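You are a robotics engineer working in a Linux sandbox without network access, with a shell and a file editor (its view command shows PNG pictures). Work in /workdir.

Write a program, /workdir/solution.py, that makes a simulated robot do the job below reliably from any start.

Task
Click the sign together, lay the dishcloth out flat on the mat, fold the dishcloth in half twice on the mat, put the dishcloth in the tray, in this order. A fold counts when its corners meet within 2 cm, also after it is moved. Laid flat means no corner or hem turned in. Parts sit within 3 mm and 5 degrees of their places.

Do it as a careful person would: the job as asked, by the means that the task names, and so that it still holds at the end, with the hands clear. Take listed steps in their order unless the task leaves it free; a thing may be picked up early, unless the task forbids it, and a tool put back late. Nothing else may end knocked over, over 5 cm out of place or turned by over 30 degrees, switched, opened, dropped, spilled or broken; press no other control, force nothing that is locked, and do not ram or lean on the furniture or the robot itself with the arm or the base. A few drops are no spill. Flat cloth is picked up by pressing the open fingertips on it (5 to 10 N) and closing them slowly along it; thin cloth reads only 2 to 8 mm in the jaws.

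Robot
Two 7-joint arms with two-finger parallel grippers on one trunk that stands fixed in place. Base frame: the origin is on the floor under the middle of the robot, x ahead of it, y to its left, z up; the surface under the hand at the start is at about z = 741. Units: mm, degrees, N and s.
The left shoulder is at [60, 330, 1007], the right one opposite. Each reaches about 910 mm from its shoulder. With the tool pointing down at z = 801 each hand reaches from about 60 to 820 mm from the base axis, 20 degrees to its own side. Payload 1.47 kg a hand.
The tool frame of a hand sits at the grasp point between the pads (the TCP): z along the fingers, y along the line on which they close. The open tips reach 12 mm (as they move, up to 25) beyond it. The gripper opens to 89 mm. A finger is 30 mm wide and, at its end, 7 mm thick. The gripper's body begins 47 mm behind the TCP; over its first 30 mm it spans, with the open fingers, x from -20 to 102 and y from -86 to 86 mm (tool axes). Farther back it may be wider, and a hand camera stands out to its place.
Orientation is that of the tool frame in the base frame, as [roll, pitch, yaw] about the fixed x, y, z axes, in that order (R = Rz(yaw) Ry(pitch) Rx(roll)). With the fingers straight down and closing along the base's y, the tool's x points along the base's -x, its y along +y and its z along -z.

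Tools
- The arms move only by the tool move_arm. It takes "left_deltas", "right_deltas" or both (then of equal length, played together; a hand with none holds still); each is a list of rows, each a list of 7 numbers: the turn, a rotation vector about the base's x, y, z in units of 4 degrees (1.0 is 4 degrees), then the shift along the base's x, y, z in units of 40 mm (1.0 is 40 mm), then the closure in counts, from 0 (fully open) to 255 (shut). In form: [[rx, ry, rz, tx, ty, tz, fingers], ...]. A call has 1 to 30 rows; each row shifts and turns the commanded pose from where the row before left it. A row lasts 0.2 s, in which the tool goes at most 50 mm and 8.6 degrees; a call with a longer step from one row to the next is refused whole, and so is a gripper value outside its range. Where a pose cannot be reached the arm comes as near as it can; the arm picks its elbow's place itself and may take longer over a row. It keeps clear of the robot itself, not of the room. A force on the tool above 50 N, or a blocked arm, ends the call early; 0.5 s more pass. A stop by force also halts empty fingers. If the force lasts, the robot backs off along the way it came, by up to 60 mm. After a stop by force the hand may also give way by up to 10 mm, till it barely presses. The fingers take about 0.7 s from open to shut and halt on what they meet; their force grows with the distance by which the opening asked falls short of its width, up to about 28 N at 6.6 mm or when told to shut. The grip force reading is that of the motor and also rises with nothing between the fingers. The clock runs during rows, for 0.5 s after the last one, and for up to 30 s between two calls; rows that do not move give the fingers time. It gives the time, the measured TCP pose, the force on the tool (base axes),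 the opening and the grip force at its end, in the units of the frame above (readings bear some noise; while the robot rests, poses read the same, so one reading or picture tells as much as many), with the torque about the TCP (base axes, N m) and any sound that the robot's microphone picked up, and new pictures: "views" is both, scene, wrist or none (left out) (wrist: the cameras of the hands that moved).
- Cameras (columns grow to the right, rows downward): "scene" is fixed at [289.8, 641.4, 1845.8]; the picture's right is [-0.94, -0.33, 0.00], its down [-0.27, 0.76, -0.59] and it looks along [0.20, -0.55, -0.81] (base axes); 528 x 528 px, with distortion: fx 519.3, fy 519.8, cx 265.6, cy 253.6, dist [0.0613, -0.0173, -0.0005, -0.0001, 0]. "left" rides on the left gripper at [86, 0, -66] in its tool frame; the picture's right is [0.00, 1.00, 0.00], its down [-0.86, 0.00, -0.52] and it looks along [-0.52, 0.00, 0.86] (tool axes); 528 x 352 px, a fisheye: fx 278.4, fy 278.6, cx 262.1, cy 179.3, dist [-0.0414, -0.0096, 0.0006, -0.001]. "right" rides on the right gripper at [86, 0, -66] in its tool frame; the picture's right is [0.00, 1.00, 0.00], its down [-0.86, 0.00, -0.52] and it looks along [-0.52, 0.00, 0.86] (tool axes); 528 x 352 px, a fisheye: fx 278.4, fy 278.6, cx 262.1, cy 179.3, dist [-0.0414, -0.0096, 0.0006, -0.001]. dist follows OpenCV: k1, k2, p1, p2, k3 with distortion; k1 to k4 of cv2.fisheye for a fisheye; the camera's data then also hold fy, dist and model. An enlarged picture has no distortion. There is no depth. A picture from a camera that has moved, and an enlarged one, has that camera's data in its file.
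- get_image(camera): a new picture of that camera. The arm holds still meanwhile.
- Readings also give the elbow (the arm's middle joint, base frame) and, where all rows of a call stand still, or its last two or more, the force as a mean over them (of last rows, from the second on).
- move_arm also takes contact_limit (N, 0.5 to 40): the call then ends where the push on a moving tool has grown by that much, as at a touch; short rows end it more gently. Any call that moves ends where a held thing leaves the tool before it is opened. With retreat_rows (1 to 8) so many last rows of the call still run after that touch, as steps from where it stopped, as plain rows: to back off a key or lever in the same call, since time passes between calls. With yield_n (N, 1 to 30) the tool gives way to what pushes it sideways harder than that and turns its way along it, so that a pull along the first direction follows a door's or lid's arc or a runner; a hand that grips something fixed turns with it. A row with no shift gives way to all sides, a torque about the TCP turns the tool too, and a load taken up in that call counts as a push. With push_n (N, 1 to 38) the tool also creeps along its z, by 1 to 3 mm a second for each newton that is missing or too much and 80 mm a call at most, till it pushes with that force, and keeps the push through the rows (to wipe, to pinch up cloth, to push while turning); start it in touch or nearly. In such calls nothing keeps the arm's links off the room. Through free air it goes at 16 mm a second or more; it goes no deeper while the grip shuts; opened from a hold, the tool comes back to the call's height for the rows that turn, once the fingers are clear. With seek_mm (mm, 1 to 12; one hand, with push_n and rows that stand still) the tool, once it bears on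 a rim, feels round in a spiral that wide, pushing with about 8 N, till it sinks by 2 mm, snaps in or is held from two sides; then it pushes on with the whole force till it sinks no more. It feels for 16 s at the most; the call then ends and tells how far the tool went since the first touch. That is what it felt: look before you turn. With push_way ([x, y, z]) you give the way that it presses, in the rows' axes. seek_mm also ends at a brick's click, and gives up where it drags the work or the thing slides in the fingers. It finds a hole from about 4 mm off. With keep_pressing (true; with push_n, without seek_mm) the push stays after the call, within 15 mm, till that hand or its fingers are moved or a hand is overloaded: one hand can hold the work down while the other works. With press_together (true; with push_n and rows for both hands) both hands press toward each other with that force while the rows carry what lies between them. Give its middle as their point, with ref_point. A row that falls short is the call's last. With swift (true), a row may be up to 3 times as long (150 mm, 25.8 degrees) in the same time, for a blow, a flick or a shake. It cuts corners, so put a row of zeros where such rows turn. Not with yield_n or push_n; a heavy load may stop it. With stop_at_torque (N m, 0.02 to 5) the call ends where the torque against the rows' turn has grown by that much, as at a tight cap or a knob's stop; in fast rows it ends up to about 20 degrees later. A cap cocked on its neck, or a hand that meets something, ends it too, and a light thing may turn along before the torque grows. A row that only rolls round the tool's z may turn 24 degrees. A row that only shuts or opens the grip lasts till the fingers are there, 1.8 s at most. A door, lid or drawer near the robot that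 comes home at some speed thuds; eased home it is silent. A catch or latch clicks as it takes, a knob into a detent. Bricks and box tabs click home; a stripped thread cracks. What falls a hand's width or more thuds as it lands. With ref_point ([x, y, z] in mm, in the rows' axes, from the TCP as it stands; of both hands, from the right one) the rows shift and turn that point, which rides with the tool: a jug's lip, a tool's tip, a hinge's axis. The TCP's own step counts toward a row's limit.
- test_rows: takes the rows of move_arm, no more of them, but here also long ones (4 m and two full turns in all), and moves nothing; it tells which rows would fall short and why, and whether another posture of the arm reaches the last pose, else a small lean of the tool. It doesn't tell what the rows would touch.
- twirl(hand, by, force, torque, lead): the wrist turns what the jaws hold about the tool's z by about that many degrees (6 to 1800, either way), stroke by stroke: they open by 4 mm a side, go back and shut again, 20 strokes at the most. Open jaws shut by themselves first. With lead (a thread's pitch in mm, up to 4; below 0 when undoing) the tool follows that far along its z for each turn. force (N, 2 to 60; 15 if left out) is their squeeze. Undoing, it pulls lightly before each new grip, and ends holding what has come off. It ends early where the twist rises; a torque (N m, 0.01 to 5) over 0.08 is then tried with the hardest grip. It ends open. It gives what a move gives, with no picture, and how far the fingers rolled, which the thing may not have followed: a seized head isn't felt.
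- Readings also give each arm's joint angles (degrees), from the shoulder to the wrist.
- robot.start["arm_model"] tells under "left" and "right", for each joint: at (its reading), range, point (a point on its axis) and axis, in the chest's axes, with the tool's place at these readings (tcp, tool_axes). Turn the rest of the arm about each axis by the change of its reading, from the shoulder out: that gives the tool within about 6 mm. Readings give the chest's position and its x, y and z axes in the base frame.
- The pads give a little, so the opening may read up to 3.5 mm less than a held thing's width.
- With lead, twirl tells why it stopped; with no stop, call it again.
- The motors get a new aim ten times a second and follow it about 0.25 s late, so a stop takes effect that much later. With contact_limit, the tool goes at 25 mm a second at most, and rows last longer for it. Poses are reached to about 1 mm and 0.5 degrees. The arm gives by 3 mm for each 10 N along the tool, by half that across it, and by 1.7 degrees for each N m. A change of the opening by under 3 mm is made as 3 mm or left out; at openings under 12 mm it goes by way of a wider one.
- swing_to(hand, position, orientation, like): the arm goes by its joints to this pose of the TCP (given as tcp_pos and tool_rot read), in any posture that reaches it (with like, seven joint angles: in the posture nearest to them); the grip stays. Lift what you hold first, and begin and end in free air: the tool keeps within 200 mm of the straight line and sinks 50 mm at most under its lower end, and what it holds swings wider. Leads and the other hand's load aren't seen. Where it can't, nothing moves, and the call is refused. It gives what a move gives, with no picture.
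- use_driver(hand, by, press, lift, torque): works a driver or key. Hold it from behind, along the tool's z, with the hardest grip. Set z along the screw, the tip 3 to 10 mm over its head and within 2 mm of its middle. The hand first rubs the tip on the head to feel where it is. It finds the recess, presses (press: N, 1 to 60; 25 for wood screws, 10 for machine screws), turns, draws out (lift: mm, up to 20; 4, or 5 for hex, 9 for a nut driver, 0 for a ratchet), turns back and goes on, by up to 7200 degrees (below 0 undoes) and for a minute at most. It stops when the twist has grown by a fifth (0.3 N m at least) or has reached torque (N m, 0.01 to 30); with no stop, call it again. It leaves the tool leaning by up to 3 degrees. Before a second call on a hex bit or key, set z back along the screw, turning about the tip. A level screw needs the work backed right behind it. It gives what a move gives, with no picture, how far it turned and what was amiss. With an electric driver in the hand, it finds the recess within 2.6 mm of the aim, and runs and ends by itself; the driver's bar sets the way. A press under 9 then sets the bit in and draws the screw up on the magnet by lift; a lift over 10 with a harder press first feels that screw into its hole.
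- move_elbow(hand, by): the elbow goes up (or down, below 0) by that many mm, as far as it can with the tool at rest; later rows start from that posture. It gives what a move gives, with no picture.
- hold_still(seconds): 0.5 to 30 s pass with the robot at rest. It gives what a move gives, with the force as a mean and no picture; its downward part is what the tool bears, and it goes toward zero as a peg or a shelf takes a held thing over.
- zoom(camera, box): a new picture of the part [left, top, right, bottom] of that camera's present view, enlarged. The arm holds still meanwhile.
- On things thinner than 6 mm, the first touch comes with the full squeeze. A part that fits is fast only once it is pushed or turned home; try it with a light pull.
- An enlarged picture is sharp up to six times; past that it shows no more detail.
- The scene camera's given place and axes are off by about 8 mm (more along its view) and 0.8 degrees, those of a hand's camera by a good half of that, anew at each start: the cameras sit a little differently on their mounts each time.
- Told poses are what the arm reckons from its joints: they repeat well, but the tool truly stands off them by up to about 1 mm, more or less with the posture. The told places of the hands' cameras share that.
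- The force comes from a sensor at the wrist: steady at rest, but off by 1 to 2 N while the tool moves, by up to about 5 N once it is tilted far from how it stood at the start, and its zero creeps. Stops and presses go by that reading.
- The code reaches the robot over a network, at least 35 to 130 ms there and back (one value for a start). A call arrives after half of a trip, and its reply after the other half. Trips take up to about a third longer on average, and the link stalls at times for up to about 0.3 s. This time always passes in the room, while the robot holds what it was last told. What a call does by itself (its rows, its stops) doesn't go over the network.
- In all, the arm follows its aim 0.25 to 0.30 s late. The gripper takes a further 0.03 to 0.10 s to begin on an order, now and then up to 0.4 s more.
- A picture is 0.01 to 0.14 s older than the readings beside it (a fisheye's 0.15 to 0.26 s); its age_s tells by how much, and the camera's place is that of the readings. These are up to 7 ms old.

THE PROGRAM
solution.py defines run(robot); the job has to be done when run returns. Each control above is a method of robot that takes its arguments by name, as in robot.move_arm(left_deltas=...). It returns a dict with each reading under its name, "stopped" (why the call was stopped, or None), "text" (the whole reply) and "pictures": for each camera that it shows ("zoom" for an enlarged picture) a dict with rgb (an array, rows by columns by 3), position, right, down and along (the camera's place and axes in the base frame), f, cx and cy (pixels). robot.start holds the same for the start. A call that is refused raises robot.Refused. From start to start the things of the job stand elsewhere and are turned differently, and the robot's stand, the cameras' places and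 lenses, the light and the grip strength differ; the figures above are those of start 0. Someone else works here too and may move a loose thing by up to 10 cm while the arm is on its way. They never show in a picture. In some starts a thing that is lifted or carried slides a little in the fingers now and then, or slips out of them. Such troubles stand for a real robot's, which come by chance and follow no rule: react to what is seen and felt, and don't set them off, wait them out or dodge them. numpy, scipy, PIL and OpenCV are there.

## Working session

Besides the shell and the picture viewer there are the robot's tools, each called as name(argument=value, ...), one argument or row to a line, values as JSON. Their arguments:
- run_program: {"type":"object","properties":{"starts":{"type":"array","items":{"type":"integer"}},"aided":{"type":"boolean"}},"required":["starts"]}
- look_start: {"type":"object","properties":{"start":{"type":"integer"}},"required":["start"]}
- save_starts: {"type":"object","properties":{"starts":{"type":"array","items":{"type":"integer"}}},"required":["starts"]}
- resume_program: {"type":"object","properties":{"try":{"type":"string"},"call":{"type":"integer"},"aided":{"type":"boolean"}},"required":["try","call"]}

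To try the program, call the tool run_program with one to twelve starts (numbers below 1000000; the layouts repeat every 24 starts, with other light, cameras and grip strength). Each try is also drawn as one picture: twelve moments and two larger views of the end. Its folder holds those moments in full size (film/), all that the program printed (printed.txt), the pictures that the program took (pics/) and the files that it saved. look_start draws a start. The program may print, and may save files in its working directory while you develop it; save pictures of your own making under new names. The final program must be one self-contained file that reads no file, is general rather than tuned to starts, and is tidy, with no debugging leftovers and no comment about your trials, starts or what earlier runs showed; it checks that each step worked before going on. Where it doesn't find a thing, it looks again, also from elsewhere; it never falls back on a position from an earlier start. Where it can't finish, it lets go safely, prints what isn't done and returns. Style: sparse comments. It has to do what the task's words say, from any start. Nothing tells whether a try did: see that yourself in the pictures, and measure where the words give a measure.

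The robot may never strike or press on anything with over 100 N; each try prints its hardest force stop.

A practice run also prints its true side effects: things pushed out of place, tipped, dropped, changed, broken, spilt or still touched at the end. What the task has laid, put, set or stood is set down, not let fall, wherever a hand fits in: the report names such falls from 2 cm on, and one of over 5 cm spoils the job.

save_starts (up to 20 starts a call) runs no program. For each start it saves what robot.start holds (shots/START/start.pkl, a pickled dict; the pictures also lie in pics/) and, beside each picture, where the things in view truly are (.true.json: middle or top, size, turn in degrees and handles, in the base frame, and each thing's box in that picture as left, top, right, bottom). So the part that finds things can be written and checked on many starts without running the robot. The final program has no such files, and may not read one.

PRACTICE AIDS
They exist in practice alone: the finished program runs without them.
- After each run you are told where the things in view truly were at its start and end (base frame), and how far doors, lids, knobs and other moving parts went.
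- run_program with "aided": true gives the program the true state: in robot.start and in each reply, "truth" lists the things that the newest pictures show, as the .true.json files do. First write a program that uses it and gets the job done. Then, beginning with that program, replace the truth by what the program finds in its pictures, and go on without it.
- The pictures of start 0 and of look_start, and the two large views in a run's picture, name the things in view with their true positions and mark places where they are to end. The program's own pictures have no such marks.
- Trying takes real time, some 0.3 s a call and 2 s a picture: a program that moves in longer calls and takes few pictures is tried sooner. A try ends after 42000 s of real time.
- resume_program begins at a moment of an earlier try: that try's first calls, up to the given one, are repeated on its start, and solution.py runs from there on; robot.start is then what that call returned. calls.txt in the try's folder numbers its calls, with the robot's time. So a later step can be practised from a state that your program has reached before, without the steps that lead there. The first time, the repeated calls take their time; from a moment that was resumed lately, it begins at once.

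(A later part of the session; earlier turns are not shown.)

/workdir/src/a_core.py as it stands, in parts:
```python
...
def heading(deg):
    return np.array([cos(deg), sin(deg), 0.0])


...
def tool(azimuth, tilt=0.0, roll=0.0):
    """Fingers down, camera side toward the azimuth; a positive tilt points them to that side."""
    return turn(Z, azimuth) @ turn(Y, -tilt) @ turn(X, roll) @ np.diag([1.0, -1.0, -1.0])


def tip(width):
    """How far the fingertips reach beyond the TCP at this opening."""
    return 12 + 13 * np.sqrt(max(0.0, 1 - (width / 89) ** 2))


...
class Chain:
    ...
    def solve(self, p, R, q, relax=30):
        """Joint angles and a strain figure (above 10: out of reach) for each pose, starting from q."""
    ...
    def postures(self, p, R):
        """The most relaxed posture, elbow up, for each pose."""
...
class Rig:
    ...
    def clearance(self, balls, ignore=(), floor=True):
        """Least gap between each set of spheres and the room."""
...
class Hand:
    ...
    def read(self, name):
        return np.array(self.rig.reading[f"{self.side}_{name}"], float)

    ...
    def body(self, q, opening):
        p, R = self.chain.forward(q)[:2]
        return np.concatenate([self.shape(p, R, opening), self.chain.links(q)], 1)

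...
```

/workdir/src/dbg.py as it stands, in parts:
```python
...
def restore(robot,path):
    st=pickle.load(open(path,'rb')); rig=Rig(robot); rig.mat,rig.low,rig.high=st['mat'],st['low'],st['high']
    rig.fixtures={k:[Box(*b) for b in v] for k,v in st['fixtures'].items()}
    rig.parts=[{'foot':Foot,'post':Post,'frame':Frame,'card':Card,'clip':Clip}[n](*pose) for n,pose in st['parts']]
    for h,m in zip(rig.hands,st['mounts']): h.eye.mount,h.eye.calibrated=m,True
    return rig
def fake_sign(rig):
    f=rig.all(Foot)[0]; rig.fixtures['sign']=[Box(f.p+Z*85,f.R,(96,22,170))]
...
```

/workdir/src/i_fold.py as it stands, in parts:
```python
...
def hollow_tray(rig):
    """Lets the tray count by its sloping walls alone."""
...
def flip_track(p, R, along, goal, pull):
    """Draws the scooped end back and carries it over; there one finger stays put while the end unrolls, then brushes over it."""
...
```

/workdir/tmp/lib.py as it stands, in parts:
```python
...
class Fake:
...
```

run_program(
  starts=[73,74,75,79,91,85,95,98,99,115,103,81],
  aided=true,
)

```text
start 73: the program ran to its end; ended at 235 s after 130 calls; force stops 0; side effects: none; picture: runs/142_start73/film.png
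truly, at the start (base frame, mm): card frame middle [697.0, -111.0, 769.0], turned 155.0 degrees; offer card middle [720.0, 269.0, 778.0], turned -76.0 degrees; header clip middle [720.0, 394.0, 755.0], turned -136.0 degrees; sign post middle [685.0, 221.0, 750.0], turned -93.0 degrees; sign post middle [765.0, 160.0, 749.0], turned -97.0 degrees; dishcloth middle [477.0, 346.0, 741.0], its own corners [[274.0, 496.0, 736.0], [271.0, 214.0, 738.0], [672.0, 204.0, 741.0], [676.0, 479.0, 741.0]], 100% lying open; mat top [490.0, 0.0, 741.0], turned -90.0 degrees; show tray top [533.0, -393.0, 744.0], turned -91.0 degrees; card block middle [718.0, 269.0, 750.0], turned -76.0 degrees; tray middle [533.0, -393.0, 771.0], turned -91.0 degrees; sign foot middle [715.0, 100.0, 752.0], turned -90.0 degrees
truly, at the end (base frame, mm): card frame middle [697.0, -111.0, 769.0], turned 155.0 degrees; offer card middle [717.0, 268.0, 778.0], turned -74.0 degrees; header clip middle [720.0, 394.0, 755.0], turned -136.0 degrees; sign post middle [633.0, 335.0, 749.0], turned 99.0 degrees; sign post middle [765.0, 160.0, 749.0], turned -97.0 degrees; dishcloth middle [484.0, -378.0, 750.0], its own corners [[539.0, -283.0, 766.0], [538.0, -282.0, 764.0], [538.0, -281.0, 764.0], [540.0, -282.0, 760.0]], 26% lying open; mat top [490.0, 0.0, 741.0], turned -90.0 degrees; show tray top [533.0, -393.0, 744.0], turned -91.0 degrees; tray middle [533.0, -393.0, 771.0], turned -91.0 degrees

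start 74: the program ran to its end; ended at 238 s after 131 calls; force stops 0; side effects: none; picture: runs/142_start74/film.png
truly, at the start (base frame, mm): card frame middle [746.0, -218.0, 768.0], turned 42.0 degrees; offer card middle [724.0, 163.0, 778.0], turned -62.0 degrees; header clip middle [749.0, 254.0, 755.0], turned -138.0 degrees; sign post middle [667.0, -189.0, 749.0], turned -68.0 degrees; dishcloth middle [449.0, 237.0, 739.0], its own corners [[273.0, 397.0, 711.0], [276.0, 119.0, 690.0], [634.0, 90.0, 742.0], [655.0, 361.0, 741.0]], 95% lying open; mat top [490.0, -100.0, 741.0], turned -90.0 degrees; show tray top [610.0, -449.0, 744.0], turned -94.0 degrees; card block middle [723.0, 162.0, 750.0], turned -62.0 degrees; sign foot middle [715.0, 0.0, 752.0], turned -90.0 degrees
truly, at the end (base frame, mm): card frame middle [746.0, -218.0, 768.0], turned 42.0 degrees; offer card middle [724.0, 163.0, 778.0], turned -62.0 degrees; header clip middle [749.0, 254.0, 755.0], turned -138.0 degrees; sign post middle [616.0, 198.0, 749.0], turned 124.0 degrees; sign post middle [667.0, -189.0, 749.0], turned -68.0 degrees; dishcloth middle [549.0, -425.0, 751.0], its own corners [[603.0, -336.0, 772.0], [601.0, -337.0, 767.0], [599.0, -330.0, 778.0], [600.0, -331.0, 773.0]], 27% lying open; mat top [490.0, -100.0, 741.0], turned -90.0 degrees; show tray top [610.0, -449.0, 744.0], turned -94.0 degrees; tray middle [610.0, -449.0, 771.0], turned -94.0 degrees

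start 75: the program ran to its end; ended at 276 s after 147 calls; force stops 0; side effects: none; picture: runs/142_start75/film.png
truly, at the start (base frame, mm): card frame middle [620.0, -316.0, 769.0], turned -156.0 degrees; offer card middle [679.0, 106.0, 778.0], turned -88.0 degrees; header clip middle [637.0, 122.0, 755.0], turned -90.0 degrees; sign post middle [657.0, -143.0, 749.0], turned 165.0 degrees; sign post middle [663.0, -226.0, 749.0], turned -94.0 degrees; dishcloth middle [408.0, 213.0, 740.0], its own corners [[218.0, 345.0, 702.0], [217.0, 64.0, 725.0], [614.0, 87.0, 741.0], [593.0, 368.0, 741.0]], 100% lying open; mat top [440.0, -150.0, 741.0], turned -90.0 degrees; show tray top [544.0, -545.0, 744.0], turned -101.0 degrees; card block middle [677.0, 106.0, 750.0], turned -88.0 degrees; sign foot middle [665.0, -50.0, 752.0], turned -90.0 degrees; leaflet middle [838.0, -18.0, 873.0], turned -98.0 degrees
truly, at the end (base frame, mm): card frame middle [620.0, -316.0, 769.0], turned -156.0 degrees; offer card middle [679.0, 106.0, 778.0], turned -88.0 degrees; header clip middle [637.0, 122.0, 755.0], turned -90.0 degrees; sign post middle [657.0, -143.0, 749.0], turned 165.0 degrees; sign post middle [663.0, -226.0, 749.0], turned -94.0 degrees; dishcloth middle [486.0, -511.0, 751.0], its own corners [[550.0, -427.0, 779.0], [553.0, -430.0, 772.0], [555.0, -428.0, 772.0], [557.0, -432.0, 765.0]], 27% lying open; mat top [440.0, -150.0, 741.0], turned -90.0 degrees; show tray top [544.0, -545.0, 744.0], turned -101.0 degrees; tray middle [544.0, -545.0, 771.0], turned -101.0 degrees

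start 79: the program ran to its end; ended at 244 s after 134 calls; force stops 0; side effects: none; picture: runs/142_start79/film.png
truly, at the start (base frame, mm): card frame middle [712.0, -244.0, 768.0], turned 175.0 degrees; offer card middle [581.0, 219.0, 778.0], turned -60.0 degrees; header clip middle [592.0, 334.0, 755.0], turned -137.0 degrees; sign post middle [651.0, -147.0, 749.0], turned -98.0 degrees; sign post middle [597.0, -94.0, 749.0], turned 95.0 degrees; dishcloth middle [361.0, 337.0, 739.0], its own corners [[212.0, 542.0, 741.0], [173.0, 276.0, 679.0], [502.0, 141.0, 742.0], [592.0, 407.0, 741.0]], 100% lying open; mat top [390.0, -50.0, 741.0], turned -90.0 degrees; show tray top [499.0, -434.0, 744.0], turned -95.0 degrees; card block middle [579.0, 218.0, 750.0], turned -60.0 degrees; sign foot middle [615.0, 50.0, 752.0], turned -90.0 degrees; leaflet middle [812.0, 90.0, 873.0], turned -90.0 degrees
truly, at the end (base frame, mm): card frame middle [712.0, -244.0, 768.0], turned 175.0 degrees; offer card middle [581.0, 219.0, 778.0], turned -60.0 degrees; header clip middle [585.0, 335.0, 755.0], turned -144.0 degrees; sign post middle [651.0, -147.0, 749.0], turned -98.0 degrees; sign post middle [597.0, -94.0, 749.0], turned 95.0 degrees; dishcloth middle [427.0, -408.0, 751.0], its own corners [[472.0, -321.0, 775.0], [467.0, -317.0, 773.0], [471.0, -312.0, 778.0], [475.0, -314.0, 774.0]], 26% lying open; mat top [390.0, -50.0, 741.0], turned -90.0 degrees; show tray top [499.0, -434.0, 744.0], turned -95.0 degrees; tray middle [499.0, -434.0, 771.0], turned -95.0 degrees

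start 91: the program ran to its end; ended at 236 s after 134 calls; force stops 0; side effects: none; picture: runs/142_start91/film.png
truly, at the start (base frame, mm): card frame middle [669.0, -75.0, 768.0], turned -85.0 degrees; offer card middle [709.0, 313.0, 778.0], turned -87.0 degrees; header clip middle [718.0, 443.0, 755.0], turned -23.0 degrees; sign post middle [704.0, 47.0, 749.0], turned 46.0 degrees; sign post middle [780.0, -97.0, 749.0], turned -25.0 degrees; dishcloth middle [473.0, 459.0, 740.0], its own corners [[259.0, 562.0, 708.0], [298.0, 286.0, 741.0], [694.0, 361.0, 741.0], [638.0, 637.0, 741.0]], 100% lying open; mat top [490.0, 50.0, 741.0], turned -90.0 degrees; show tray top [551.0, -321.0, 744.0], turned -99.0 degrees; tray middle [551.0, -321.0, 771.0], turned -99.0 degrees
truly, at the end (base frame, mm): card frame middle [669.0, -75.0, 768.0], turned -85.0 degrees; offer card middle [709.0, 313.0, 778.0], turned -87.0 degrees; header clip middle [718.0, 443.0, 755.0], turned -23.0 degrees; sign post middle [704.0, 47.0, 749.0], turned 46.0 degrees; sign post middle [780.0, -97.0, 749.0], turned -25.0 degrees; dishcloth middle [486.0, -297.0, 750.0], its own corners [[545.0, -206.0, 770.0], [545.0, -206.0, 767.0], [544.0, -205.0, 765.0], [548.0, -208.0, 761.0]], 26% lying open; mat top [490.0, 50.0, 741.0], turned -90.0 degrees; show tray top [551.0, -321.0, 744.0], turned -99.0 degrees; tray middle [551.0, -321.0, 771.0], turned -99.0 degrees

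start 85: the program ran to its end; ended at 237 s after 128 calls; force stops 0; side effects: none; picture: runs/142_start85/film.png
truly, at the start (base frame, mm): card frame middle [709.0, -202.0, 768.0], turned -128.0 degrees; offer card middle [615.0, 223.0, 778.0], turned -64.0 degrees; header clip middle [547.0, 405.0, 755.0], turned 57.0 degrees; sign post middle [599.0, -66.0, 775.0], turned -109.0 degrees; sign post middle [591.0, -142.0, 749.0], turned -141.0 degrees; dishcloth middle [373.0, 349.0, 742.0], its own corners [[222.0, 549.0, 741.0], [165.0, 282.0, 697.0], [521.0, 160.0, 742.0], [585.0, 426.0, 751.0]], 100% lying open; mat top [390.0, -50.0, 741.0], turned -90.0 degrees; show tray top [501.0, -437.0, 744.0], turned -84.0 degrees; card block middle [613.0, 223.0, 750.0], turned -64.0 degrees; sign foot middle [615.0, 50.0, 752.0], turned -90.0 degrees; tray middle [501.0, -437.0, 771.0], turned -84.0 degrees; leaflet middle [774.0, 87.0, 873.0], turned -91.0 degrees
truly, at the end (base frame, mm): card frame middle [709.0, -202.0, 768.0], turned -128.0 degrees; offer card middle [615.0, 223.0, 778.0], turned -64.0 degrees; header clip middle [547.0, 405.0, 755.0], turned 57.0 degrees; sign post middle [599.0, -66.0, 775.0], turned -109.0 degrees; sign post middle [591.0, -142.0, 749.0], turned -141.0 degrees; dishcloth middle [432.0, -427.0, 751.0], its own corners [[476.0, -331.0, 761.0], [463.0, -328.0, 770.0], [476.0, -324.0, 771.0], [478.0, -324.0, 766.0]], 27% lying open; mat top [390.0, -50.0, 741.0], turned -90.0 degrees; show tray top [501.0, -437.0, 744.0], turned -84.0 degrees; tray middle [501.0, -437.0, 771.0], turned -84.0 degrees

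start 95: the program ran to its end; ended at 228 s after 127 calls; force stops 0; side effects: none; picture: runs/142_start95/film.png
truly, at the start (base frame, mm): card frame middle [769.0, -265.0, 768.0], turned -172.0 degrees; offer card middle [757.0, 193.0, 778.0], turned -61.0 degrees; header clip middle [639.0, 404.0, 755.0], turned -21.0 degrees; sign post middle [698.0, -104.0, 749.0], turned 169.0 degrees; sign post middle [768.0, 85.0, 749.0], turned 62.0 degrees; dishcloth middle [460.0, 263.0, 740.0], its own corners [[267.0, 393.0, 703.0], [269.0, 113.0, 731.0], [666.0, 141.0, 741.0], [633.0, 399.0, 772.0]], 100% lying open; mat top [490.0, -50.0, 741.0], turned -90.0 degrees; show tray top [537.0, -486.0, 744.0], turned -103.0 degrees; tray middle [537.0, -486.0, 771.0], turned -103.0 degrees; card block middle [756.0, 192.0, 750.0], turned -61.0 degrees; sign foot middle [715.0, 50.0, 752.0], turned -90.0 degrees
truly, at the end (base frame, mm): card frame middle [769.0, -265.0, 768.0], turned -172.0 degrees; offer card middle [757.0, 193.0, 778.0], turned -61.0 degrees; header clip middle [639.0, 404.0, 755.0], turned -21.0 degrees; sign post middle [698.0, -104.0, 749.0], turned 169.0 degrees; sign post middle [768.0, 85.0, 749.0], turned 62.0 degrees; dishcloth middle [476.0, -452.0, 751.0], its own corners [[544.0, -373.0, 771.0], [543.0, -374.0, 767.0], [545.0, -367.0, 775.0], [547.0, -369.0, 771.0]], 26% lying open; mat top [490.0, -50.0, 741.0], turned -90.0 degrees; show tray top [537.0, -486.0, 744.0], turned -103.0 degrees; tray middle [537.0, -486.0, 771.0], turned -103.0 degrees

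start 98: the program ran to its end; ended at 362 s after 199 calls; force stops 0; side effects: none; picture: runs/142_start98/film.png
truly, at the start (base frame, mm): card frame middle [746.0, -218.0, 768.0], turned 42.0 degrees; offer card middle [724.0, 163.0, 778.0], turned -62.0 degrees; header clip middle [749.0, 254.0, 755.0], turned -138.0 degrees; sign post middle [621.0, 190.0, 749.0], turned 124.0 degrees; sign post middle [667.0, -189.0, 749.0], turned -68.0 degrees; dishcloth middle [449.0, 237.0, 739.0], its own corners [[273.0, 397.0, 711.0], [276.0, 119.0, 690.0], [634.0, 90.0, 742.0], [655.0, 361.0, 741.0]], 95% lying open; mat top [490.0, -100.0, 741.0], turned -90.0 degrees; show tray top [610.0, -449.0, 744.0], turned -94.0 degrees; tray middle [610.0, -449.0, 771.0], turned -94.0 degrees; card block middle [723.0, 162.0, 750.0], turned -62.0 degrees; sign foot middle [715.0, 0.0, 752.0], turned -90.0 degrees
truly, at the end (base frame, mm): card frame middle [746.0, -218.0, 768.0], turned 42.0 degrees; offer card middle [724.0, 163.0, 778.0], turned -62.0 degrees; header clip middle [749.0, 254.0, 755.0], turned -138.0 degrees; sign post middle [616.0, 197.0, 749.0], turned 124.0 degrees; sign post middle [667.0, -189.0, 749.0], turned -68.0 degrees; dishcloth middle [551.0, -432.0, 749.0], its own corners [[622.0, -340.0, 757.0], [579.0, -340.0, 772.0], [612.0, -339.0, 761.0], [612.0, -336.0, 764.0]], 27% lying open; mat top [490.0, -100.0, 741.0], turned -90.0 degrees; show tray top [610.0, -449.0, 744.0], turned -94.0 degrees; tray middle [610.0, -449.0, 771.0], turned -94.0 degrees

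start 99: the program ran to its end; ended at 411 s after 221 calls; force stops 0; side effects: none; picture: runs/142_start99/film.png
truly, at the start (base frame, mm): card frame middle [620.0, -316.0, 769.0], turned -156.0 degrees; offer card middle [679.0, 106.0, 778.0], turned -88.0 degrees; header clip middle [637.0, 122.0, 755.0], turned -90.0 degrees; sign post middle [657.0, -143.0, 749.0], turned 165.0 degrees; sign post middle [663.0, -226.0, 749.0], turned -94.0 degrees; dishcloth middle [408.0, 213.0, 740.0], its own corners [[218.0, 345.0, 702.0], [217.0, 64.0, 725.0], [614.0, 87.0, 741.0], [593.0, 368.0, 741.0]], 100% lying open; mat top [440.0, -150.0, 741.0], turned -90.0 degrees; show tray top [544.0, -545.0, 744.0], turned -101.0 degrees; card block middle [677.0, 106.0, 750.0], turned -88.0 degrees; sign foot middle [665.0, -50.0, 752.0], turned -90.0 degrees
truly, at the end (base frame, mm): card frame middle [621.0, -316.0, 769.0], turned -155.0 degrees; offer card middle [679.0, 106.0, 778.0], turned -88.0 degrees; header clip middle [637.0, 122.0, 755.0], turned -90.0 degrees; sign post middle [657.0, -143.0, 749.0], turned 165.0 degrees; sign post middle [663.0, -226.0, 749.0], turned -94.0 degrees; dishcloth middle [477.0, -507.0, 752.0], its own corners [[571.0, -434.0, 765.0], [530.0, -419.0, 793.0], [530.0, -423.0, 774.0], [531.0, -425.0, 769.0]], 27% lying open; mat top [440.0, -150.0, 741.0], turned -90.0 degrees; show tray top [544.0, -545.0, 744.0], turned -101.0 degrees; tray middle [544.0, -545.0, 771.0], turned -101.0 degrees

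start 115: the program ran to its end; ended at 345 s after 194 calls; force stops 0; side effects: none; picture: runs/142_start115/film.png
truly, at the start (base frame, mm): card frame middle [669.0, -75.0, 768.0], turned -85.0 degrees; offer card middle [709.0, 313.0, 778.0], turned -87.0 degrees; header clip middle [718.0, 443.0, 755.0], turned -23.0 degrees; sign post middle [704.0, 47.0, 749.0], turned 46.0 degrees; sign post middle [780.0, -97.0, 749.0], turned -25.0 degrees; dishcloth middle [473.0, 459.0, 740.0], its own corners [[259.0, 562.0, 708.0], [298.0, 286.0, 741.0], [694.0, 361.0, 741.0], [638.0, 637.0, 741.0]], 100% lying open; mat top [490.0, 50.0, 741.0], turned -90.0 degrees; show tray top [551.0, -321.0, 744.0], turned -99.0 degrees; card block middle [707.0, 313.0, 750.0], turned -87.0 degrees; tray middle [551.0, -321.0, 771.0], turned -99.0 degrees; sign foot middle [715.0, 150.0, 752.0], turned -90.0 degrees
truly, at the end (base frame, mm): card frame middle [669.0, -75.0, 768.0], turned -85.0 degrees; offer card middle [709.0, 313.0, 778.0], turned -87.0 degrees; header clip middle [718.0, 443.0, 755.0], turned -23.0 degrees; sign post middle [704.0, 47.0, 749.0], turned 46.0 degrees; sign post middle [780.0, -97.0, 749.0], turned -25.0 degrees; dishcloth middle [494.0, -294.0, 751.0], its own corners [[560.0, -211.0, 768.0], [553.0, -207.0, 770.0], [554.0, -206.0, 768.0], [557.0, -208.0, 765.0]], 26% lying open; mat top [490.0, 50.0, 741.0], turned -90.0 degrees; show tray top [551.0, -321.0, 744.0], turned -99.0 degrees; tray middle [551.0, -321.0, 771.0], turned -99.0 degrees

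start 103: the program ran to its end; ended at 249 s after 136 calls; force stops 0; side effects: none; picture: runs/142_start103/film.png
truly, at the start (base frame, mm): card frame middle [712.0, -244.0, 768.0], turned 175.0 degrees; offer card middle [581.0, 219.0, 778.0], turned -60.0 degrees; header clip middle [592.0, 334.0, 755.0], turned -137.0 degrees; sign post middle [651.0, -147.0, 749.0], turned -98.0 degrees; sign post middle [597.0, -94.0, 749.0], turned 95.0 degrees; dishcloth middle [361.0, 337.0, 739.0], its own corners [[212.0, 542.0, 741.0], [173.0, 276.0, 679.0], [502.0, 141.0, 742.0], [592.0, 407.0, 741.0]], 100% lying open; mat top [390.0, -50.0, 741.0], turned -90.0 degrees; show tray top [499.0, -434.0, 744.0], turned -95.0 degrees; card block middle [579.0, 218.0, 750.0], turned -60.0 degrees; sign foot middle [615.0, 50.0, 752.0], turned -90.0 degrees; tray middle [499.0, -434.0, 771.0], turned -95.0 degrees; leaflet middle [812.0, 90.0, 873.0], turned -90.0 degrees
truly, at the end (base frame, mm): card frame middle [712.0, -244.0, 768.0], turned 175.0 degrees; offer card middle [581.0, 219.0, 778.0], turned -60.0 degrees; header clip middle [586.0, 335.0, 755.0], turned -144.0 degrees; sign post middle [651.0, -147.0, 749.0], turned -98.0 degrees; sign post middle [597.0, -94.0, 749.0], turned 95.0 degrees; dishcloth middle [436.0, -408.0, 751.0], its own corners [[483.0, -319.0, 773.0], [475.0, -315.0, 777.0], [483.0, -314.0, 777.0], [487.0, -315.0, 773.0]], 26% lying open; mat top [390.0, -50.0, 741.0], turned -90.0 degrees; show tray top [499.0, -434.0, 744.0], turned -95.0 degrees; tray middle [499.0, -434.0, 771.0], turned -95.0 degrees

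start 81: the program ran to its end; ended at 217 s after 116 calls; force stops 0; side effects: none; picture: runs/142_start81/film.png
truly, at the start (base frame, mm): card frame middle [617.0, -348.0, 769.0], turned 26.0 degrees; offer card middle [626.0, 85.0, 778.0], turned -78.0 degrees; header clip middle [719.0, 137.0, 755.0], turned -104.0 degrees; sign post middle [661.0, -264.0, 749.0], turned -124.0 degrees; sign post middle [740.0, -372.0, 749.0], turned -28.0 degrees; dishcloth middle [470.0, 277.0, 741.0], its own corners [[259.0, 416.0, 741.0], [270.0, 134.0, 741.0], [672.0, 145.0, 741.0], [661.0, 426.0, 741.0]], 100% lying open; mat top [440.0, -150.0, 741.0], turned -90.0 degrees; show tray top [560.0, -562.0, 744.0], turned -90.0 degrees; card block middle [625.0, 85.0, 750.0], turned -78.0 degrees; sign foot middle [665.0, -50.0, 752.0], turned -90.0 degrees; leaflet middle [859.0, -50.0, 873.0], turned -90.0 degrees
truly, at the end (base frame, mm): card frame middle [617.0, -348.0, 769.0], turned 26.0 degrees; offer card middle [626.0, 85.0, 778.0], turned -78.0 degrees; header clip middle [719.0, 137.0, 755.0], turned -104.0 degrees; sign post middle [661.0, -264.0, 749.0], turned -124.0 degrees; sign post middle [740.0, -372.0, 749.0], turned -28.0 degrees; dishcloth middle [454.0, -144.0, 743.0], its own corners [[540.0, -344.0, 743.0], [543.0, -336.0, 747.0], [494.0, 61.0, 743.0], [496.0, 57.0, 742.0]], 52% lying open; mat top [440.0, -150.0, 741.0], turned -90.0 degrees; show tray top [560.0, -562.0, 744.0], turned -90.0 degrees
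Trying again: the first fold is not neat.
Trying again: the hand cannot reach the cloth.
Trying again: the hand cannot reach the cloth.
FAILED it failed three times
```

```bash
cd /workdir && python tmp/coll.py 142; grep -h "far\|FAILED" runs/142_start*/log.txt | head -40; for s in 81 98 99 115; do echo == $s; grep -v "level\|miss" runs/142_start$s/log.txt | cut -c1-170; done
```

```text
142:103 sh2 [-3,-1][4,-6] p28 sc 6/6 6/4 B [12,-1,14] | Q [[-2,-2,-1],[8,6,1],[11,0,14]] 20 dy 0 | [9,-3,14] - | T [[-4,-2,-4],[8,0,0],[1,-5,-4]] 13 m0.88
142:115 sh2 [-2,-2][1,-6] p51 sc 8/7 4/3 B [0,3,14] | Q [[-1,-2,-1],[-4,7,1],[0,2,15]] 17 dy 28 | [-1,-1,15] - | T [[-3,-2,-3],[1,-1,2],[-6,-5,0]] 8 m0.89
142:73 sh2 [0,-7][4,-7] p17 sc 8/6 4/4 B [3,-1,12] | Q [[0,-7,-1],[-2,1,3],[3,-2,13]] 15 dy 27 | [3,-3,13] - | T [[-2,-1,-4],[0,-1,0],[-1,-2,2]] 6 m0.87
142:74 sh2 [1,-4][3,-5] p61 sc 6/6 5/4 B [9,5,6] | Q [[2,-4,-2],[6,-2,1],[12,3,10]] 17 dy 8 | [7,-3,9] - | T [[-1,-1,-5],[-1,-7,-11],[-3,-7,-6]] 13 m0.89
142:75 sh2 [-3,-4][3,-6] p24 sc 7/6 13/12 B [10,11,4] | Q [[-1,-4,-1],[4,0,2],[12,9,8]] 21 dy 3 | [11,9,8] - | T [[-2,-4,-7],[2,-2,0],[5,1,7]] 16 m0.89
142:79 sh2 [-1,-2][6,-5] p25 sc 8/6 6/3 B [12,-9,14] | Q [[-1,-2,-1],[7,-1,2],[12,-8,14]] 21 dy 0 | [10,-10,13] - | T [[-3,-3,-4],[5,-4,-5],[1,-9,-3]] 10 m0.88
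142:81 sh2 [-2,-4][4,-8] p- sc  B - | Q - None dy 0 | - - | T - None 
142:85 sh2 [-3,-6][5,-8] p17 sc 8/6 6/4 B [14,-3,11] | Q [[-3,-6,0],[9,1,3],[14,-2,11]] 20 dy 0 | [10,-9,11] - | T [[-2,0,-5],[14,-1,-1],[2,-7,-10]] 16 m0.93
142:91 sh2 [-2,-4][6,-8] p47 sc 6/6 4/3 B [0,2,13] | Q [[-2,-5,-1],[-5,0,1],[-1,1,14]] 16 dy 23 | [-2,0,13] - | T [[-4,-3,-4],[-1,-1,2],[-1,-1,5]] 10 m0.89
142:95 sh2 [-2,-6][6,-7] p2 sc 8/7 7/4 B [11,-5,11] | Q [[-1,-6,-1],[6,-2,4],[11,-4,11]] 17 dy 1 | [10,-6,11] - | T [[-2,-2,-4],[2,-7,-8],[1,-6,-4]] 11 m0.85
142:98 sh2 [1,8][-32,5] p54 sc 6/3 9/4 B [1,-6,1] | Q [[1,8,-2],[35,8,11],[1,-6,1]] 38 dy 0 | [-2,-5,1] - | T [[0,3,3],[33,0,11],[-10,-1,-4]] 46 m0.96
142:99 sh2 [-2,-4][-1,-9] p35 sc 8/3 12/10 B [-3,9,10] | Q [[-1,-3,-2],[2,21,8],[-5,7,12]] 27 dy 0 | [-12,4,11] - | T [[-1,-2,-5],[0,4,19],[-41,-11,-9]] 52 m0.85
#84 far 0.8829649 [-5,-6,0]
#140 far [] []
#76 far [] []
#80 far 0.9243043 [-5,-6,0]
#86 far 0.9096678 [-3,-7,0]
#82 far 0.8882906 [-5,-9,0]
#93 FAILED the first fold is not neat < second_fold persist do_cloth run <module>
#104 FAILED the hand cannot reach the cloth < easiest fold_across second_fold persist do_cloth
#115 FAILED the hand cannot reach the cloth < easiest fold_across second_fold persist do_cloth
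#77 far 0.8951268 [-1,-12,0]
#82 far [] []
#149 far 0.89757586 [-8,-20,0]
#160 far 0.87904745 [-1,-16,0]
== 81
#0 CFG sh=2
#12 open [[-181,564,0],[-170,282,0],[232,293,0],[221,574,0]]
#12 open m0.91 a0.94 yaw 1 at [34,425] warp 7 err 9
#12 slide [(3.3, '[160,-60,24]'), (4.4, '[-115,-105,24]')]
#33 open [[127,-197,5],[-150,-198,1],[-144,200,1],[131,198,1]]
#33 open m0.87 a0.91 yaw 88 at [-2,3] warp 7 err 7
#33 square (1, 0) [[-3,-11],[3,-3],[4,2],[-1,-10]]
#57 open [[-142,-204,1],[-145,197,1],[132,201,1],[137,-198,5]]
#57 open m0.89 a0.93 yaw 90 at [2,3] warp 4 err 7
#63 tray sure 0.86 [ 562. -562.  740.] 0.0
#63 place [30,0,0] 97
#77 pinch [6.0, 2.4]
#79 held [2.4, 2.4]
#93 strip [[56,205,1],[54,209,2],[103,-188,6],[100,-196,2]]
#93 strip m0.86 a0.92 yaw 96 B-T left,right [-2,-4] [4,-8]
#93 FAILED the first fold is not neat < second_fold persist do_cloth run <module>
#104 strip [[56,205,1],[54,209,2],[103,-188,6],[100,-196,2]]
#104 strip m0.86 a0.92 yaw 96 B-T left,right [-2,-4] [4,-8]
#104 FAILED the hand cannot reach the cloth < easiest fold_across second_fold persist do_cloth
#115 strip [[56,205,1],[54,209,2],[103,-188,6],[100,-196,2]]
#115 strip m0.86 a0.92 yaw 96 B-T left,right [-2,-4] [4,-8]
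#115 FAILED the hand cannot reach the cloth < easiest fold_across second_fold persist do_cloth
#116 end [[56,205,1],[54,209,2],[103,-188,6],[100,-196,2]] 
== 98
#0 CFG sh=2
#12 open [[-219,497,-30],[-216,219,-51],[142,190,1],[163,461,0]]
#12 open m0.85 a0.88 yaw -4 at [-36,334] warp 5 err 31
#12 slide [(0.8, '[160,-105,24]'), (4.9, '[-95,-105,24]')]
#33 open [[127,-198,1],[-152,-197,1],[-148,201,1],[129,202,1]]
#33 open m0.94 a0.98 yaw 90 at [0,4] warp 7 err 12
#33 square (1, 0) [[11,-6],[11,-1],[11,-1],[19,-8]]
#57 open [[-143,-196,1],[-151,206,1],[129,214,1],[135,-187,1]]
#57 open m0.96 a1.00 yaw 92 at [4,10] warp 10 err 13
#57 square (2, 3) [[3,2],[-1,1],[8,-3],[19,0]]
#80 open [[-146,-183,1],[-147,216,1],[133,219,1],[131,-182,1]]
#80 open m0.96 a1.00 yaw 90 at [4,20] warp 8 err 14
#80 square (1, 0) [[5,-1],[-7,4],[-2,0],[4,-3]]
#103 open [[-146,-183,1],[-146,216,1],[132,218,1],[131,-181,1]]
#103 open m0.96 a1.00 yaw 90 at [4,20] warp 7 err 14
#109 tray sure 0.88 [ 618. -454.  740.] -3.5
#109 place [30,60,0] 99
#122 pinch [2.4, 5.1]
#124 held [2.4, 2.4]
#137 strip [[47,273,0],[50,265,1],[90,-134,3],[121,-123,1]]
#137 strip m0.98 a1.03 yaw 100 B-T left,right [1,8] [-32,5]
#144 scoop 5.7 2.7
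#149 far 0.89757586 [-8,-20,0]
#151 top 54 [[1,8,-1],[34,-212,135],[25,-244,83]] y186
#153 down [[1,8,-1],[31,-58,12],[8,-90,24]] y186
#155 open [[3,8,-1],[36,2,15],[-3,-70,33]] y185
#157 brushed [[2,7,-2],[35,7,9],[1,-6,1]] y185
#165 tray sure 0.88 [ 618. -456.  740.] -3.0
#174 quarter [[45,192,1],[48,185,3],[12,184,14],[48,179,4]]
#174 quarter m1.00 a1.12 yaw 104 [[1,8,-2],[35,8,11],[1,-6,1]] SPREAD 38
#175 way 14.1 [-0.02  0.21 -0.98] heading -83
#182 scoop 8.7 4.5
#183 s [[1,8,-2],[35,9,10],[-2,-5,1]] y179
#186 c [[-1,3,3],[32,7,11],[-9,-3,-4]] y-239
#197 tray sure 0.65 [ 618. -456.  740.] -3.0
#198 tray [[120,-236,23],[120,-239,20],[87,-240,31],[130,-240,16]]
#198 tray m0.96 a1.02 yaw 92 [[0,3,3],[33,0,11],[-10,-1,-4]] SPREAD 46
== 99
#0 CFG sh=2
#12 open [[-222,491,-39],[-223,210,-16],[174,233,0],[153,514,0]]
#12 open m0.84 a0.87 yaw 4 at [-24,366] warp 8 err 15
#12 slide [(1.0, '[160,-105,24]'), (3.6, '[-115,-105,24]')]
#33 open [[131,-198,2],[-146,-195,1],[-135,206,1],[143,202,1]]
#33 open m0.93 a0.98 yaw 88 at [12,18] warp 10 err 21
#33 square (2, 3) [[6,-9],[-1,18],[0,14],[1,-1]]
#55 open [[-147,-196,1],[-148,206,1],[131,209,1],[131,-191,2]]
#55 open m0.93 a0.98 yaw 90 at [4,20] warp 11 err 22
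#55 square (1, 0) [[-3,-10],[-8,8],[2,-1],[1,-2]]
#77 open [[-139,-203,1],[-146,198,1],[130,205,1],[130,-192,1]]
#77 open m0.92 a0.97 yaw 91 at [8,16] warp 10 err 18
#77 square (2, 3) [[-7,-2],[-4,1],[9,2],[8,6]]
#101 open [[-144,-195,1],[-147,207,1],[133,209,1],[132,-187,1]]
#101 open m0.93 a0.98 yaw 90 at [4,24] warp 8 err 19
#111 tray sure 0.82 [ 544. -534.  740.] -11.5
#111 place [30,40,0] 95
#126 pinch [2.4, 2.4]
#128 held [2.4, 2.4]
#142 strip [[65,234,1],[63,238,2],[96,-158,3],[97,-167,2]]
#142 strip m0.91 a0.98 yaw 93 B-T left,right [-2,-4] [-1,-9]
#153 scoop 7.6 3.2
#160 far 0.87904745 [-1,-16,0]
#162 top 35 [[-1,-2,-2],[5,-215,144],[-3,-212,137]] y179
#164 down [[-1,-2,-2],[-4,-69,19],[-10,-72,11]] y181
#166 open [[-1,-3,-2],[4,21,8],[-3,3,17]] y182
#168 brushed [[-1,-3,-2],[4,21,8],[-3,9,10]] y182
#181 tray sure 0.82 [ 544. -534.  740.] -11.5
#192 quarter [[57,179,1],[56,182,3],[51,203,11],[60,190,15]]
#192 quarter m0.93 a1.03 yaw 98 [[-1,-3,-2],[2,21,8],[-5,7,12]] SPREAD 27
#193 way 13.6 [-0.01  0.21 -0.98] heading -86
#202 scoop 12.4 9.6
#203 s [[0,-2,-2],[2,22,8],[-12,4,11]] y185
#206 c [[-1,-2,-5],[-1,4,19],[-39,-17,-9]] y-277
#219 tray sure 0.59 [ 544. -538.  740.] -9.5
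#220 tray [[91,-279,28],[90,-277,33],[90,-273,52],[131,-288,24]]
#220 tray m0.85 a0.95 yaw 90 [[-1,-2,-5],[0,4,19],[-41,-11,-9]] SPREAD 52
== 115
#0 CFG sh=2
#13 open [[-233,512,-33],[-194,236,0],[202,311,0],[146,587,0]]
#13 open m0.92 a0.94 yaw 10 at [-8,416] warp 5 err 16
#13 slide [(0.1, '[160,-105,24]'), (11.2, '[-135,-114,28]')]
#35 open [[133,-198,1],[-146,-192,1],[-132,210,1],[146,199,1]]
#35 open m0.99 a1.03 yaw 88 at [12,12] warp 9 err 17
#35 square (2, 3) [[16,5],[7,21],[-4,7],[5,-5]]
#54 open [[-142,-193,1],[-139,208,1],[140,203,1],[134,-195,1]]
#54 open m0.98 a1.03 yaw 88 at [10,14] warp 7 err 16
#54 square (2, 3) [[13,5],[3,13],[-1,2],[7,0]]
#73 open [[-144,-191,1],[-140,208,1],[140,204,1],[134,-195,1]]
#73 open m0.98 a1.03 yaw 88 at [8,16] warp 8 err 16
#73 square (1, 0) [[12,6],[2,12],[-2,0],[7,-3]]
#92 open [[-143,-192,1],[-141,209,1],[134,206,1],[132,-188,1]]
#92 open m0.97 a1.01 yaw 90 at [6,16] warp 7 err 16
#98 tray sure 0.93 [ 556. -322.  740.] -9.5
#98 place [30,50,0] 89
#112 pinch [3.2, 4.8]
#114 held [2.9, 2.3]
#128 strip [[85,245,0],[83,247,1],[75,-152,3],[74,-158,2]]
#128 strip m0.96 a1.03 yaw 88 B-T left,right [-2,-2] [1,-6]
#139 scoop 7.5 7.2
#140 far [] []
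#142 top 51 [[-1,-2,-1],[6,-227,141],[3,-222,129]] y186
#144 down [[-2,-3,-1],[0,-61,21],[-2,-55,11]] y184
#146 open [[-1,-3,-1],[-3,7,0],[0,-1,16]] y185
#148 brushed [[-1,-2,-1],[-4,7,1],[0,3,14]] y213
#156 tray sure 0.93 [ 558. -322.  740.] -9.5
#167 quarter [[76,211,1],[75,213,2],[79,220,3],[75,215,17]]
#167 quarter m0.98 a1.06 yaw 90 [[-1,-2,-1],[-4,7,1],[0,2,15]] SPREAD 17
#168 way 14.2 [ 0.    0.21 -0.98] heading -91
#177 scoop 3.6 3.2
#178 s [[-2,-2,-1],[-4,4,1],[-1,-1,15]] y215
#181 c [[-4,-2,-3],[0,-1,2],[-6,-6,0]] y-256
#192 tray sure 0.72 [ 558. -322.  740.] -9.5
#193 tray [[65,-258,24],[62,-256,27],[61,-257,29],[68,-261,27]]
#193 tray m0.89 a0.94 yaw 90 [[-3,-2,-3],[1,-1,2],[-6,-5,0]] SPREAD 8
```

```bash
cd /workdir && for r in 134 135 136 137; do python tmp/coll.py $r; done | sed 's/ | [^|]* | T/ | T/' | cut -c1-200
```

```text
134:120   p- sc  B - | Q - None dy 0 | T - None 
134:121  [1,-6][2,-5] p18 sc 8/6 4/4 B [-1,2,11] | Q [[0,-5,-2],[-5,4,6],[-1,2,11]] 15 dy 28 | T [[-3,-3,-6],[0,-2,1],[-5,-5,0]] 8 m0.85
134:122  [-1,-4][6,-6] p51 sc 8/6 12/11 B [-14,-20,11] | Q [[-1,-4,-1],[-7,8,0],[-13,-21,11]] 32 dy 3 | T [[-3,-3,-6],[-12,2,6],[-31,-14,-9]] 35 m0.91
134:123  [-1,-3][5,-5] p20 sc 8/6 13/10 B [3,16,9] | Q [[-1,-3,-1],[-6,6,1],[2,13,12]] 21 dy 1 | T [[-3,-3,-6],[-9,1,4],[-19,-7,1]] 20 m0.92
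134:124  [22,-1][2,-8] p2 sc 7/5 13/8 B [-12,4,8] | Q [[20,-1,0],[-14,-4,0],[-12,4,8]] 34 dy 3 | T [[5,-2,-7],[-21,-7,-14],[-25,-7,-12]] 31 m0.95
134:125  [-1,-2][4,-5] p0 sc 8/6 7/4 B [1,-6,13] | Q [[-2,-1,-1],[-1,1,2],[2,-6,13]] 15 dy 0 | T [[-2,-1,-4],[-9,-8,-11],[-14,-12,-10]] 20 m0.93
134:126  [-2,-3][5,-6] p0 sc 6/6 6/5 B [3,1,12] | Q [[-1,-3,-1],[-3,3,1],[3,1,13]] 15 dy 22 | T [[1,0,-2],[-5,-5,-7],[-14,-17,-8]] 23 m0.92
134:127   p- sc  B - | Q - None dy 0 | T - None 
134:128  [-2,-4][6,-6] p0 sc 7/5 6/4 B [-6,4,4] | Q [[-1,-5,-1],[-9,-6,1],[-6,-1,8]] 11 dy 2 | T [[-4,-5,-8],[-13,-9,-9],[-14,-7,-3]] 18 m0.89
134:129  [1,-3][6,-6] p0 sc 7/6 7/5 B [2,7,8] | Q [[1,-3,-2],[-2,-3,0],[2,1,12]] 15 dy 5 | T [[-3,-2,-6],[-13,-8,-12],[-15,-10,-7]] 20 m0.90
134:130  [-2,-5][5,-6] p0 sc 8/7 7/6 B [2,8,4] | Q [[-2,-5,-1],[-5,-5,1],[2,2,8]] 12 dy 2 | T [[-4,-5,-9],[-12,-11,-12],[-11,-7,-8]] 21 m0.92
134:131  [-1,-3][3,-6] p0 sc 7/6 6/4 B [3,3,13] | Q [[1,-3,-1],[-4,5,8],[2,3,13]] 15 dy 26 | T [[-1,1,-1],[-2,-1,2],[-4,-5,-2]] 7 m0.88
135:72 bite22,b20 [8,-7][4,-10] p0 sc 8/7 7/4 B [8,-5,10] | Q [[8,-6,-1],[3,-5,2],[9,-5,10]] 14 dy 3 | T [[1,-2,-7],[-1,-9,-14],[-1,-8,-11]] 17 m0.91
135:74 bite18,b242 [0,-5][5,-6] p62 sc 6/6 3/2 2/2 B [16,5,11] | Q [[0,-5,-2],[11,9,0],[8,6,8]] 18 dy 19 | T [[-2,-3,-9],[6,-1,5],[-38,-16,-31]] 59 m0.85
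135:75 bite26,b20 [-1,-4][5,-7] p25 sc 7/6 6/4 B [13,9,8] | Q [[0,-5,-1],[7,7,1],[13,9,9]] 22 dy 11 | T [[-3,-5,-8],[11,5,3],[13,7,7]] 26 m0.89
135:76 bite18,b20 [-2,-1][5,-7] p0 sc 7/6 7/5 B [7,14,7] | Q [[-2,-1,-1],[0,-1,2],[10,10,11]] 20 dy 2 | T [[-4,-1,-3],[-1,-7,-8],[-7,-6,-5]] 11 m0.95
135:77 bite22,b242 [-2,-5][6,-8] p0 sc 7/6 6/3 B [7,-6,9] | Q [[-2,-7,-1],[5,-4,3],[6,-5,8]] 12 dy 25 | T [[-2,-3,-6],[7,-3,-4],[-4,-5,-8]] 12 m0.92
135:78 bite22,b242 [-1,-5][4,-7] p0 sc 11/10 7/3 B [27,-35,43] | Q [[0,-5,-1],[5,6,1],[8,-1,16]] 19 dy 108 | T [[-2,-3,-6],[14,-1,3],[6,-6,-5]] 18 m0.91
135:79 bite18,b20 [-3,-3][4,-7] p26 sc 8/7 6/2 B [11,1,15] | Q [[-2,-2,-1],[7,8,1],[11,2,15]] 21 dy 0 | T [[-4,-3,-4],[7,1,5],[-13,-15,-8]] 29 m0.87
135:80 bite18,b242 [2,-7][6,-6] p0 sc 8/6 7/4 B [11,-9,12] | Q [[2,-7,-1],[6,-4,2],[10,2,9]] 15 dy 3 | T [[-3,-2,-6],[-2,-9,-12],[-10,-8,-12]] 18 m0.92
135:82 bite22,b20 [-2,-5][4,-7] p0 sc 6/6 7/6 B [7,6,10] | Q [[-1,-5,-1],[4,4,2],[6,6,11]] 18 dy 1 | T [[-4,-1,-3],[9,1,1],[3,-4,1]] 14 m0.88
135:86 bite26,b242 [1,-6][5,-6] p0 sc 8/6 6/5 B [10,2,7] | Q [[1,-6,-2],[6,-3,1],[8,5,6]] 16 dy 8 | T [[0,-1,-5],[3,-9,-10],[1,-5,-4]] 14 m0.90
135:90 bite26,b242 [-1,-4][5,-7] p0 sc 8/6 4/4 B [8,3,12] | Q [[-1,-4,-1],[3,3,1],[8,4,10]] 16 dy 113 | T [[0,1,-2],[4,-1,1],[0,-1,1]] 5 m0.88
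135:91 bite26,b20 [-2,-3][6,-9] p47 sc 6/6 7/5 B [15,7,10] | Q [[-1,-4,-1],[9,6,1],[16,8,12]] 25 dy 21 | T [[-4,-3,-5],[8,1,2],[5,1,3]] 14 m0.89
136:72 bite26.5,z212,zb8.5 [1,-4][7,-5] p0 sc 8/4 14/13 B [13,-5,12] | Q [[0,-4,-2],[4,3,1],[11,14,7]] 23 dy 0 | T [[1,-4,-6],[2,-3,0],[-2,-2,6]] 12 m0.89
136:74 bite24,z212,zb7 [-1,-5][5,-6] p61 sc 6/6 8/6 B [2,9,9] | Q [[0,-6,-1],[-4,2,2],[-1,11,7]] 19 dy 6 | T [[-1,-3,-6],[-5,0,4],[-9,1,6]] 15 m0.88
136:75 bite24,z29.5,zb8.5 [-2,-3][6,-8] p26 sc 8/6 10/7 B [1,16,3] | Q [[-2,-3,-1],[-5,5,1],[0,12,6]] 17 dy 2 | T [[-3,-3,-6],[-6,4,9],[-26,-5,-2]] 27 m0.92
136:76 bite24,z29.5,zb7 [-2,-2][4,-8] p5 sc 8/6 6/4 B [2,17,4] | Q [[-3,-2,-1],[-4,2,1],[4,14,8]] 20 dy 0 | T [[-3,0,-2],[-2,-4,-4],[-3,-1,1]] 6 m0.96
136:78 bite26.5,z212,zb7 [0,-5][5,-7] p0 sc 6/6 12/6 B [2,2,14] | Q [[1,-5,-1],[-8,10,0],[-7,76,-2]] 81 dy 25 | T [[-1,-5,-2],[-11,5,0],[-18,40,40]] 64 m0.89
136:79 bite26.5,z29.5,zb8.5 [-1,-2][4,-4] p26 sc 8/4 6/4 B [18,21,9] | Q [[-1,-1,-1],[7,35,-1],[14,40,2]] 44 dy 0 | T [[-2,-4,-4],[-6,11,24],[-6,9,27]] 34 m0.93
136:83 bite26.5,z212,zb8.5 [0,-3][6,-6] p0 sc 6/6 7/6 B [-5,6,10] | Q [[1,-3,-1],[-19,24,-2],[-4,82,-2]] 85 dy 12 | T [[-2,-4,-1],[-13,18,-1],[4,41,53]] 71 m0.90
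136:87 bite24,z29.5,zb8.5 [0,-7][4,-7] p0 sc 6/6 6/4 B [2,0,5] | Q [[0,-9,-1],[0,3,2],[3,6,9]] 19 dy 113 | T [[-6,-5,-10],[-26,-15,-25],[-25,-12,-18]] 39 m0.89
136:89 bite26.5,z29.5,zb7 [-1,-2][4,-7] p0 sc 8/7 5/5 B [2,4,10] | Q [[-1,-2,-1],[-3,4,2],[0,5,9]] 12 dy 34 | T [[-2,-1,-3],[-5,-4,-5],[-7,-3,-1]] 8 m0.88
136:90 bite24,z212,zb8.5 [-3,-5][4,-7] p0 sc 8/6 4/3 B [3,4,9] | Q [[-1,-5,0],[-2,0,2],[2,1,11]] 13 dy 25 | T [[-3,-1,-5],[1,-6,-7],[-3,-5,-5]] 9 m0.91
136:91 bite26.5,z29.5,zb7 [-2,-5][4,-9] p46 sc 6/6 5/4 B [-3,-1,12] | Q [[-2,-5,-1],[-7,-1,0],[-4,2,9]] 12 dy 46 | T [[-3,-1,-4],[-16,-9,-13],[-16,-5,-8]] 22 m0.90
136:94 bite24,z212,zb7 [-2,-6][5,-8] p0 sc 8/6 7/6 B [5,10,3] | Q [[-1,-6,-1],[0,-3,2],[6,6,8]] 17 dy 2 | T [[-2,-2,-7],[-11,-10,-13],[-13,-6,-8]] 20 m0.91
137:72 film1,bite23 [2,-3][5,-4] p0 sc 8/6 6/4 B [13,-5,13] | Q [[1,-3,-2],[8,3,1],[14,-5,13]] 20 dy 1 | T [[-1,0,-5],[4,-1,-1],[-13,-10,-10]] 21 m0.91
137:75 film1,bite27 [-1,-5][5,-7] p24 sc 7/6 6/4 B [6,15,3] | Q [[0,-4,-1],[-2,4,2],[7,13,7]] 20 dy 4 | T [[-3,-4,-7],[0,0,2],[0,0,6]] 14 m0.88
137:76 film1,bite27 [-2,-1][4,-7] p2 sc 7/7 6/5 B [10,16,5] | Q [[-2,-1,-1],[3,2,1],[10,10,8]] 19 dy 2 | T [[-2,0,-2],[-3,-10,-9],[-1,-7,-3]] 14 m0.96
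137:82 film1,bite23 [0,-5][4,-7] p0 sc 6/6 4/4 B [6,11,3] | Q [[1,-5,-2],[3,2,0],[8,9,7]] 18 dy 2 | T [[-2,-2,-4],[8,-1,0],[5,-2,1]] 11 m0.90
137:90 film1,bite27 [-3,-3][3,-8] p0 sc 8/6 8/6 B [8,1,12] | Q [[-2,-3,-1],[4,2,9],[8,1,12]] 17 dy 32 | T [[-5,-5,-9],[-7,-9,-9],[-14,-12,-14]] 23 m0.93
137:94 film1,bite23 [-2,-5][3,-7] p0 sc 8/6 8/6 B [11,-6,10] | Q [[0,-6,-1],[8,-3,2],[12,-6,10]] 16 dy 1 | T [[-2,-4,-8],[9,-3,-5],[3,-8,-7]] 12 m0.85
```

```bash
cd /workdir && cat > tmp/t81.py <<'E'
exec(open('/workdir/tmp/lib.py').read())
rig=restore(Fake(9),'/workdir/states/81.pkl'); fake_sign(rig)
M=rig.mat[0]; along=heading(96); e=M+[55,207,0]; r=M+[102,-192,0]
p=r+along*18+Z*(tip(52)+2)
with hollow_tray(rig):
  for spin in (90,-90):
    for hand in rig.hands:
        tr=flip_track(p,tool(96+spin),along,e,0); marks=np.linspace(0,len(tr)-1,16).astype(int)
        q,w=hand.chain.postures(tr[0][0]+Z*60,tr[0][1]); S=[];G=[]
        for i in marks:
            q,s=hand.chain.solve(tr[i][0][None],tr[i][1][None],q,relax=6); S.append(s[0]); G.append(rig.clearance(hand.body(q,52),floor=False)[0])
        print(spin,hand.side,np.round(S),np.round(G),q.round())
print(rig.fixtures['leaflet'][0].centre,rig.fixtures['sign'][0].centre)
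E
python tmp/t81.py; ls runs/142_start81/pics | head -30
```

```text
90 left [250. 229. 229. 235. 224. 214.   1.   1.   1.   1.   1.   1.   1.   1.   1.   1.] [20. 25. 25. 26. 57. 60. 64. 67. 72. 75. 60. 58. 69. 82. 85. 86.] [[  27.   22.    3.  122.   -2.   36. -143.]]
90 right [  5.   5.   5.   5.   5.   6.   6.   6.   5.   5.   5.   5.   6.   8. 132. 152.] [14. 39. 39. 48. 78. 86. 86. 86. 86. 86. 60. 58. 69. 80. 67. 64.] [[ 37.  88.  88.  20.  93. -91.  51.]]
-90 left [252. 277. 277. 293. 175. 238. 173. 487. 512. 549. 544. 529. 527. 525. 518. 519.] [ -9.   5.   5.  10.  53.  56.  63. -22.  -4.  20.  29.  37.  47.  35.  19.  -2.] [[ 30. 115.   0.   0.  -1. 159.  35.]]
-90 right [0. 0. 0. 0. 0. 0. 0. 0. 0. 0. 0. 0. 0. 0. 0. 0.] [14. 39. 39. 48. 78. 86. 86. 72. 58. 45. 44. 46. 50. 50. 42. 47.] [[44. 37. -1. 96.  1. 47. 37.]]
[904. -50. 873.] [667.36 -48.9  824.73]
000_left.json
000_left.png
000_right.json
000_right.png
000_scene.json
000_scene.png
006_left.json
006_left.png
013_right.json
013_right.png
014_scene.json
014_scene.png
032_left.json
032_left.png
040_right.json
040_right.png
041_scene.json
041_scene.png
063_left.json
063_left.png
071_right.json
071_right.png
072_scene.json
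072_scene.png
075_right.json
075_right.png
079_right.json
079_right.png
108_left.json
108_left.png
```

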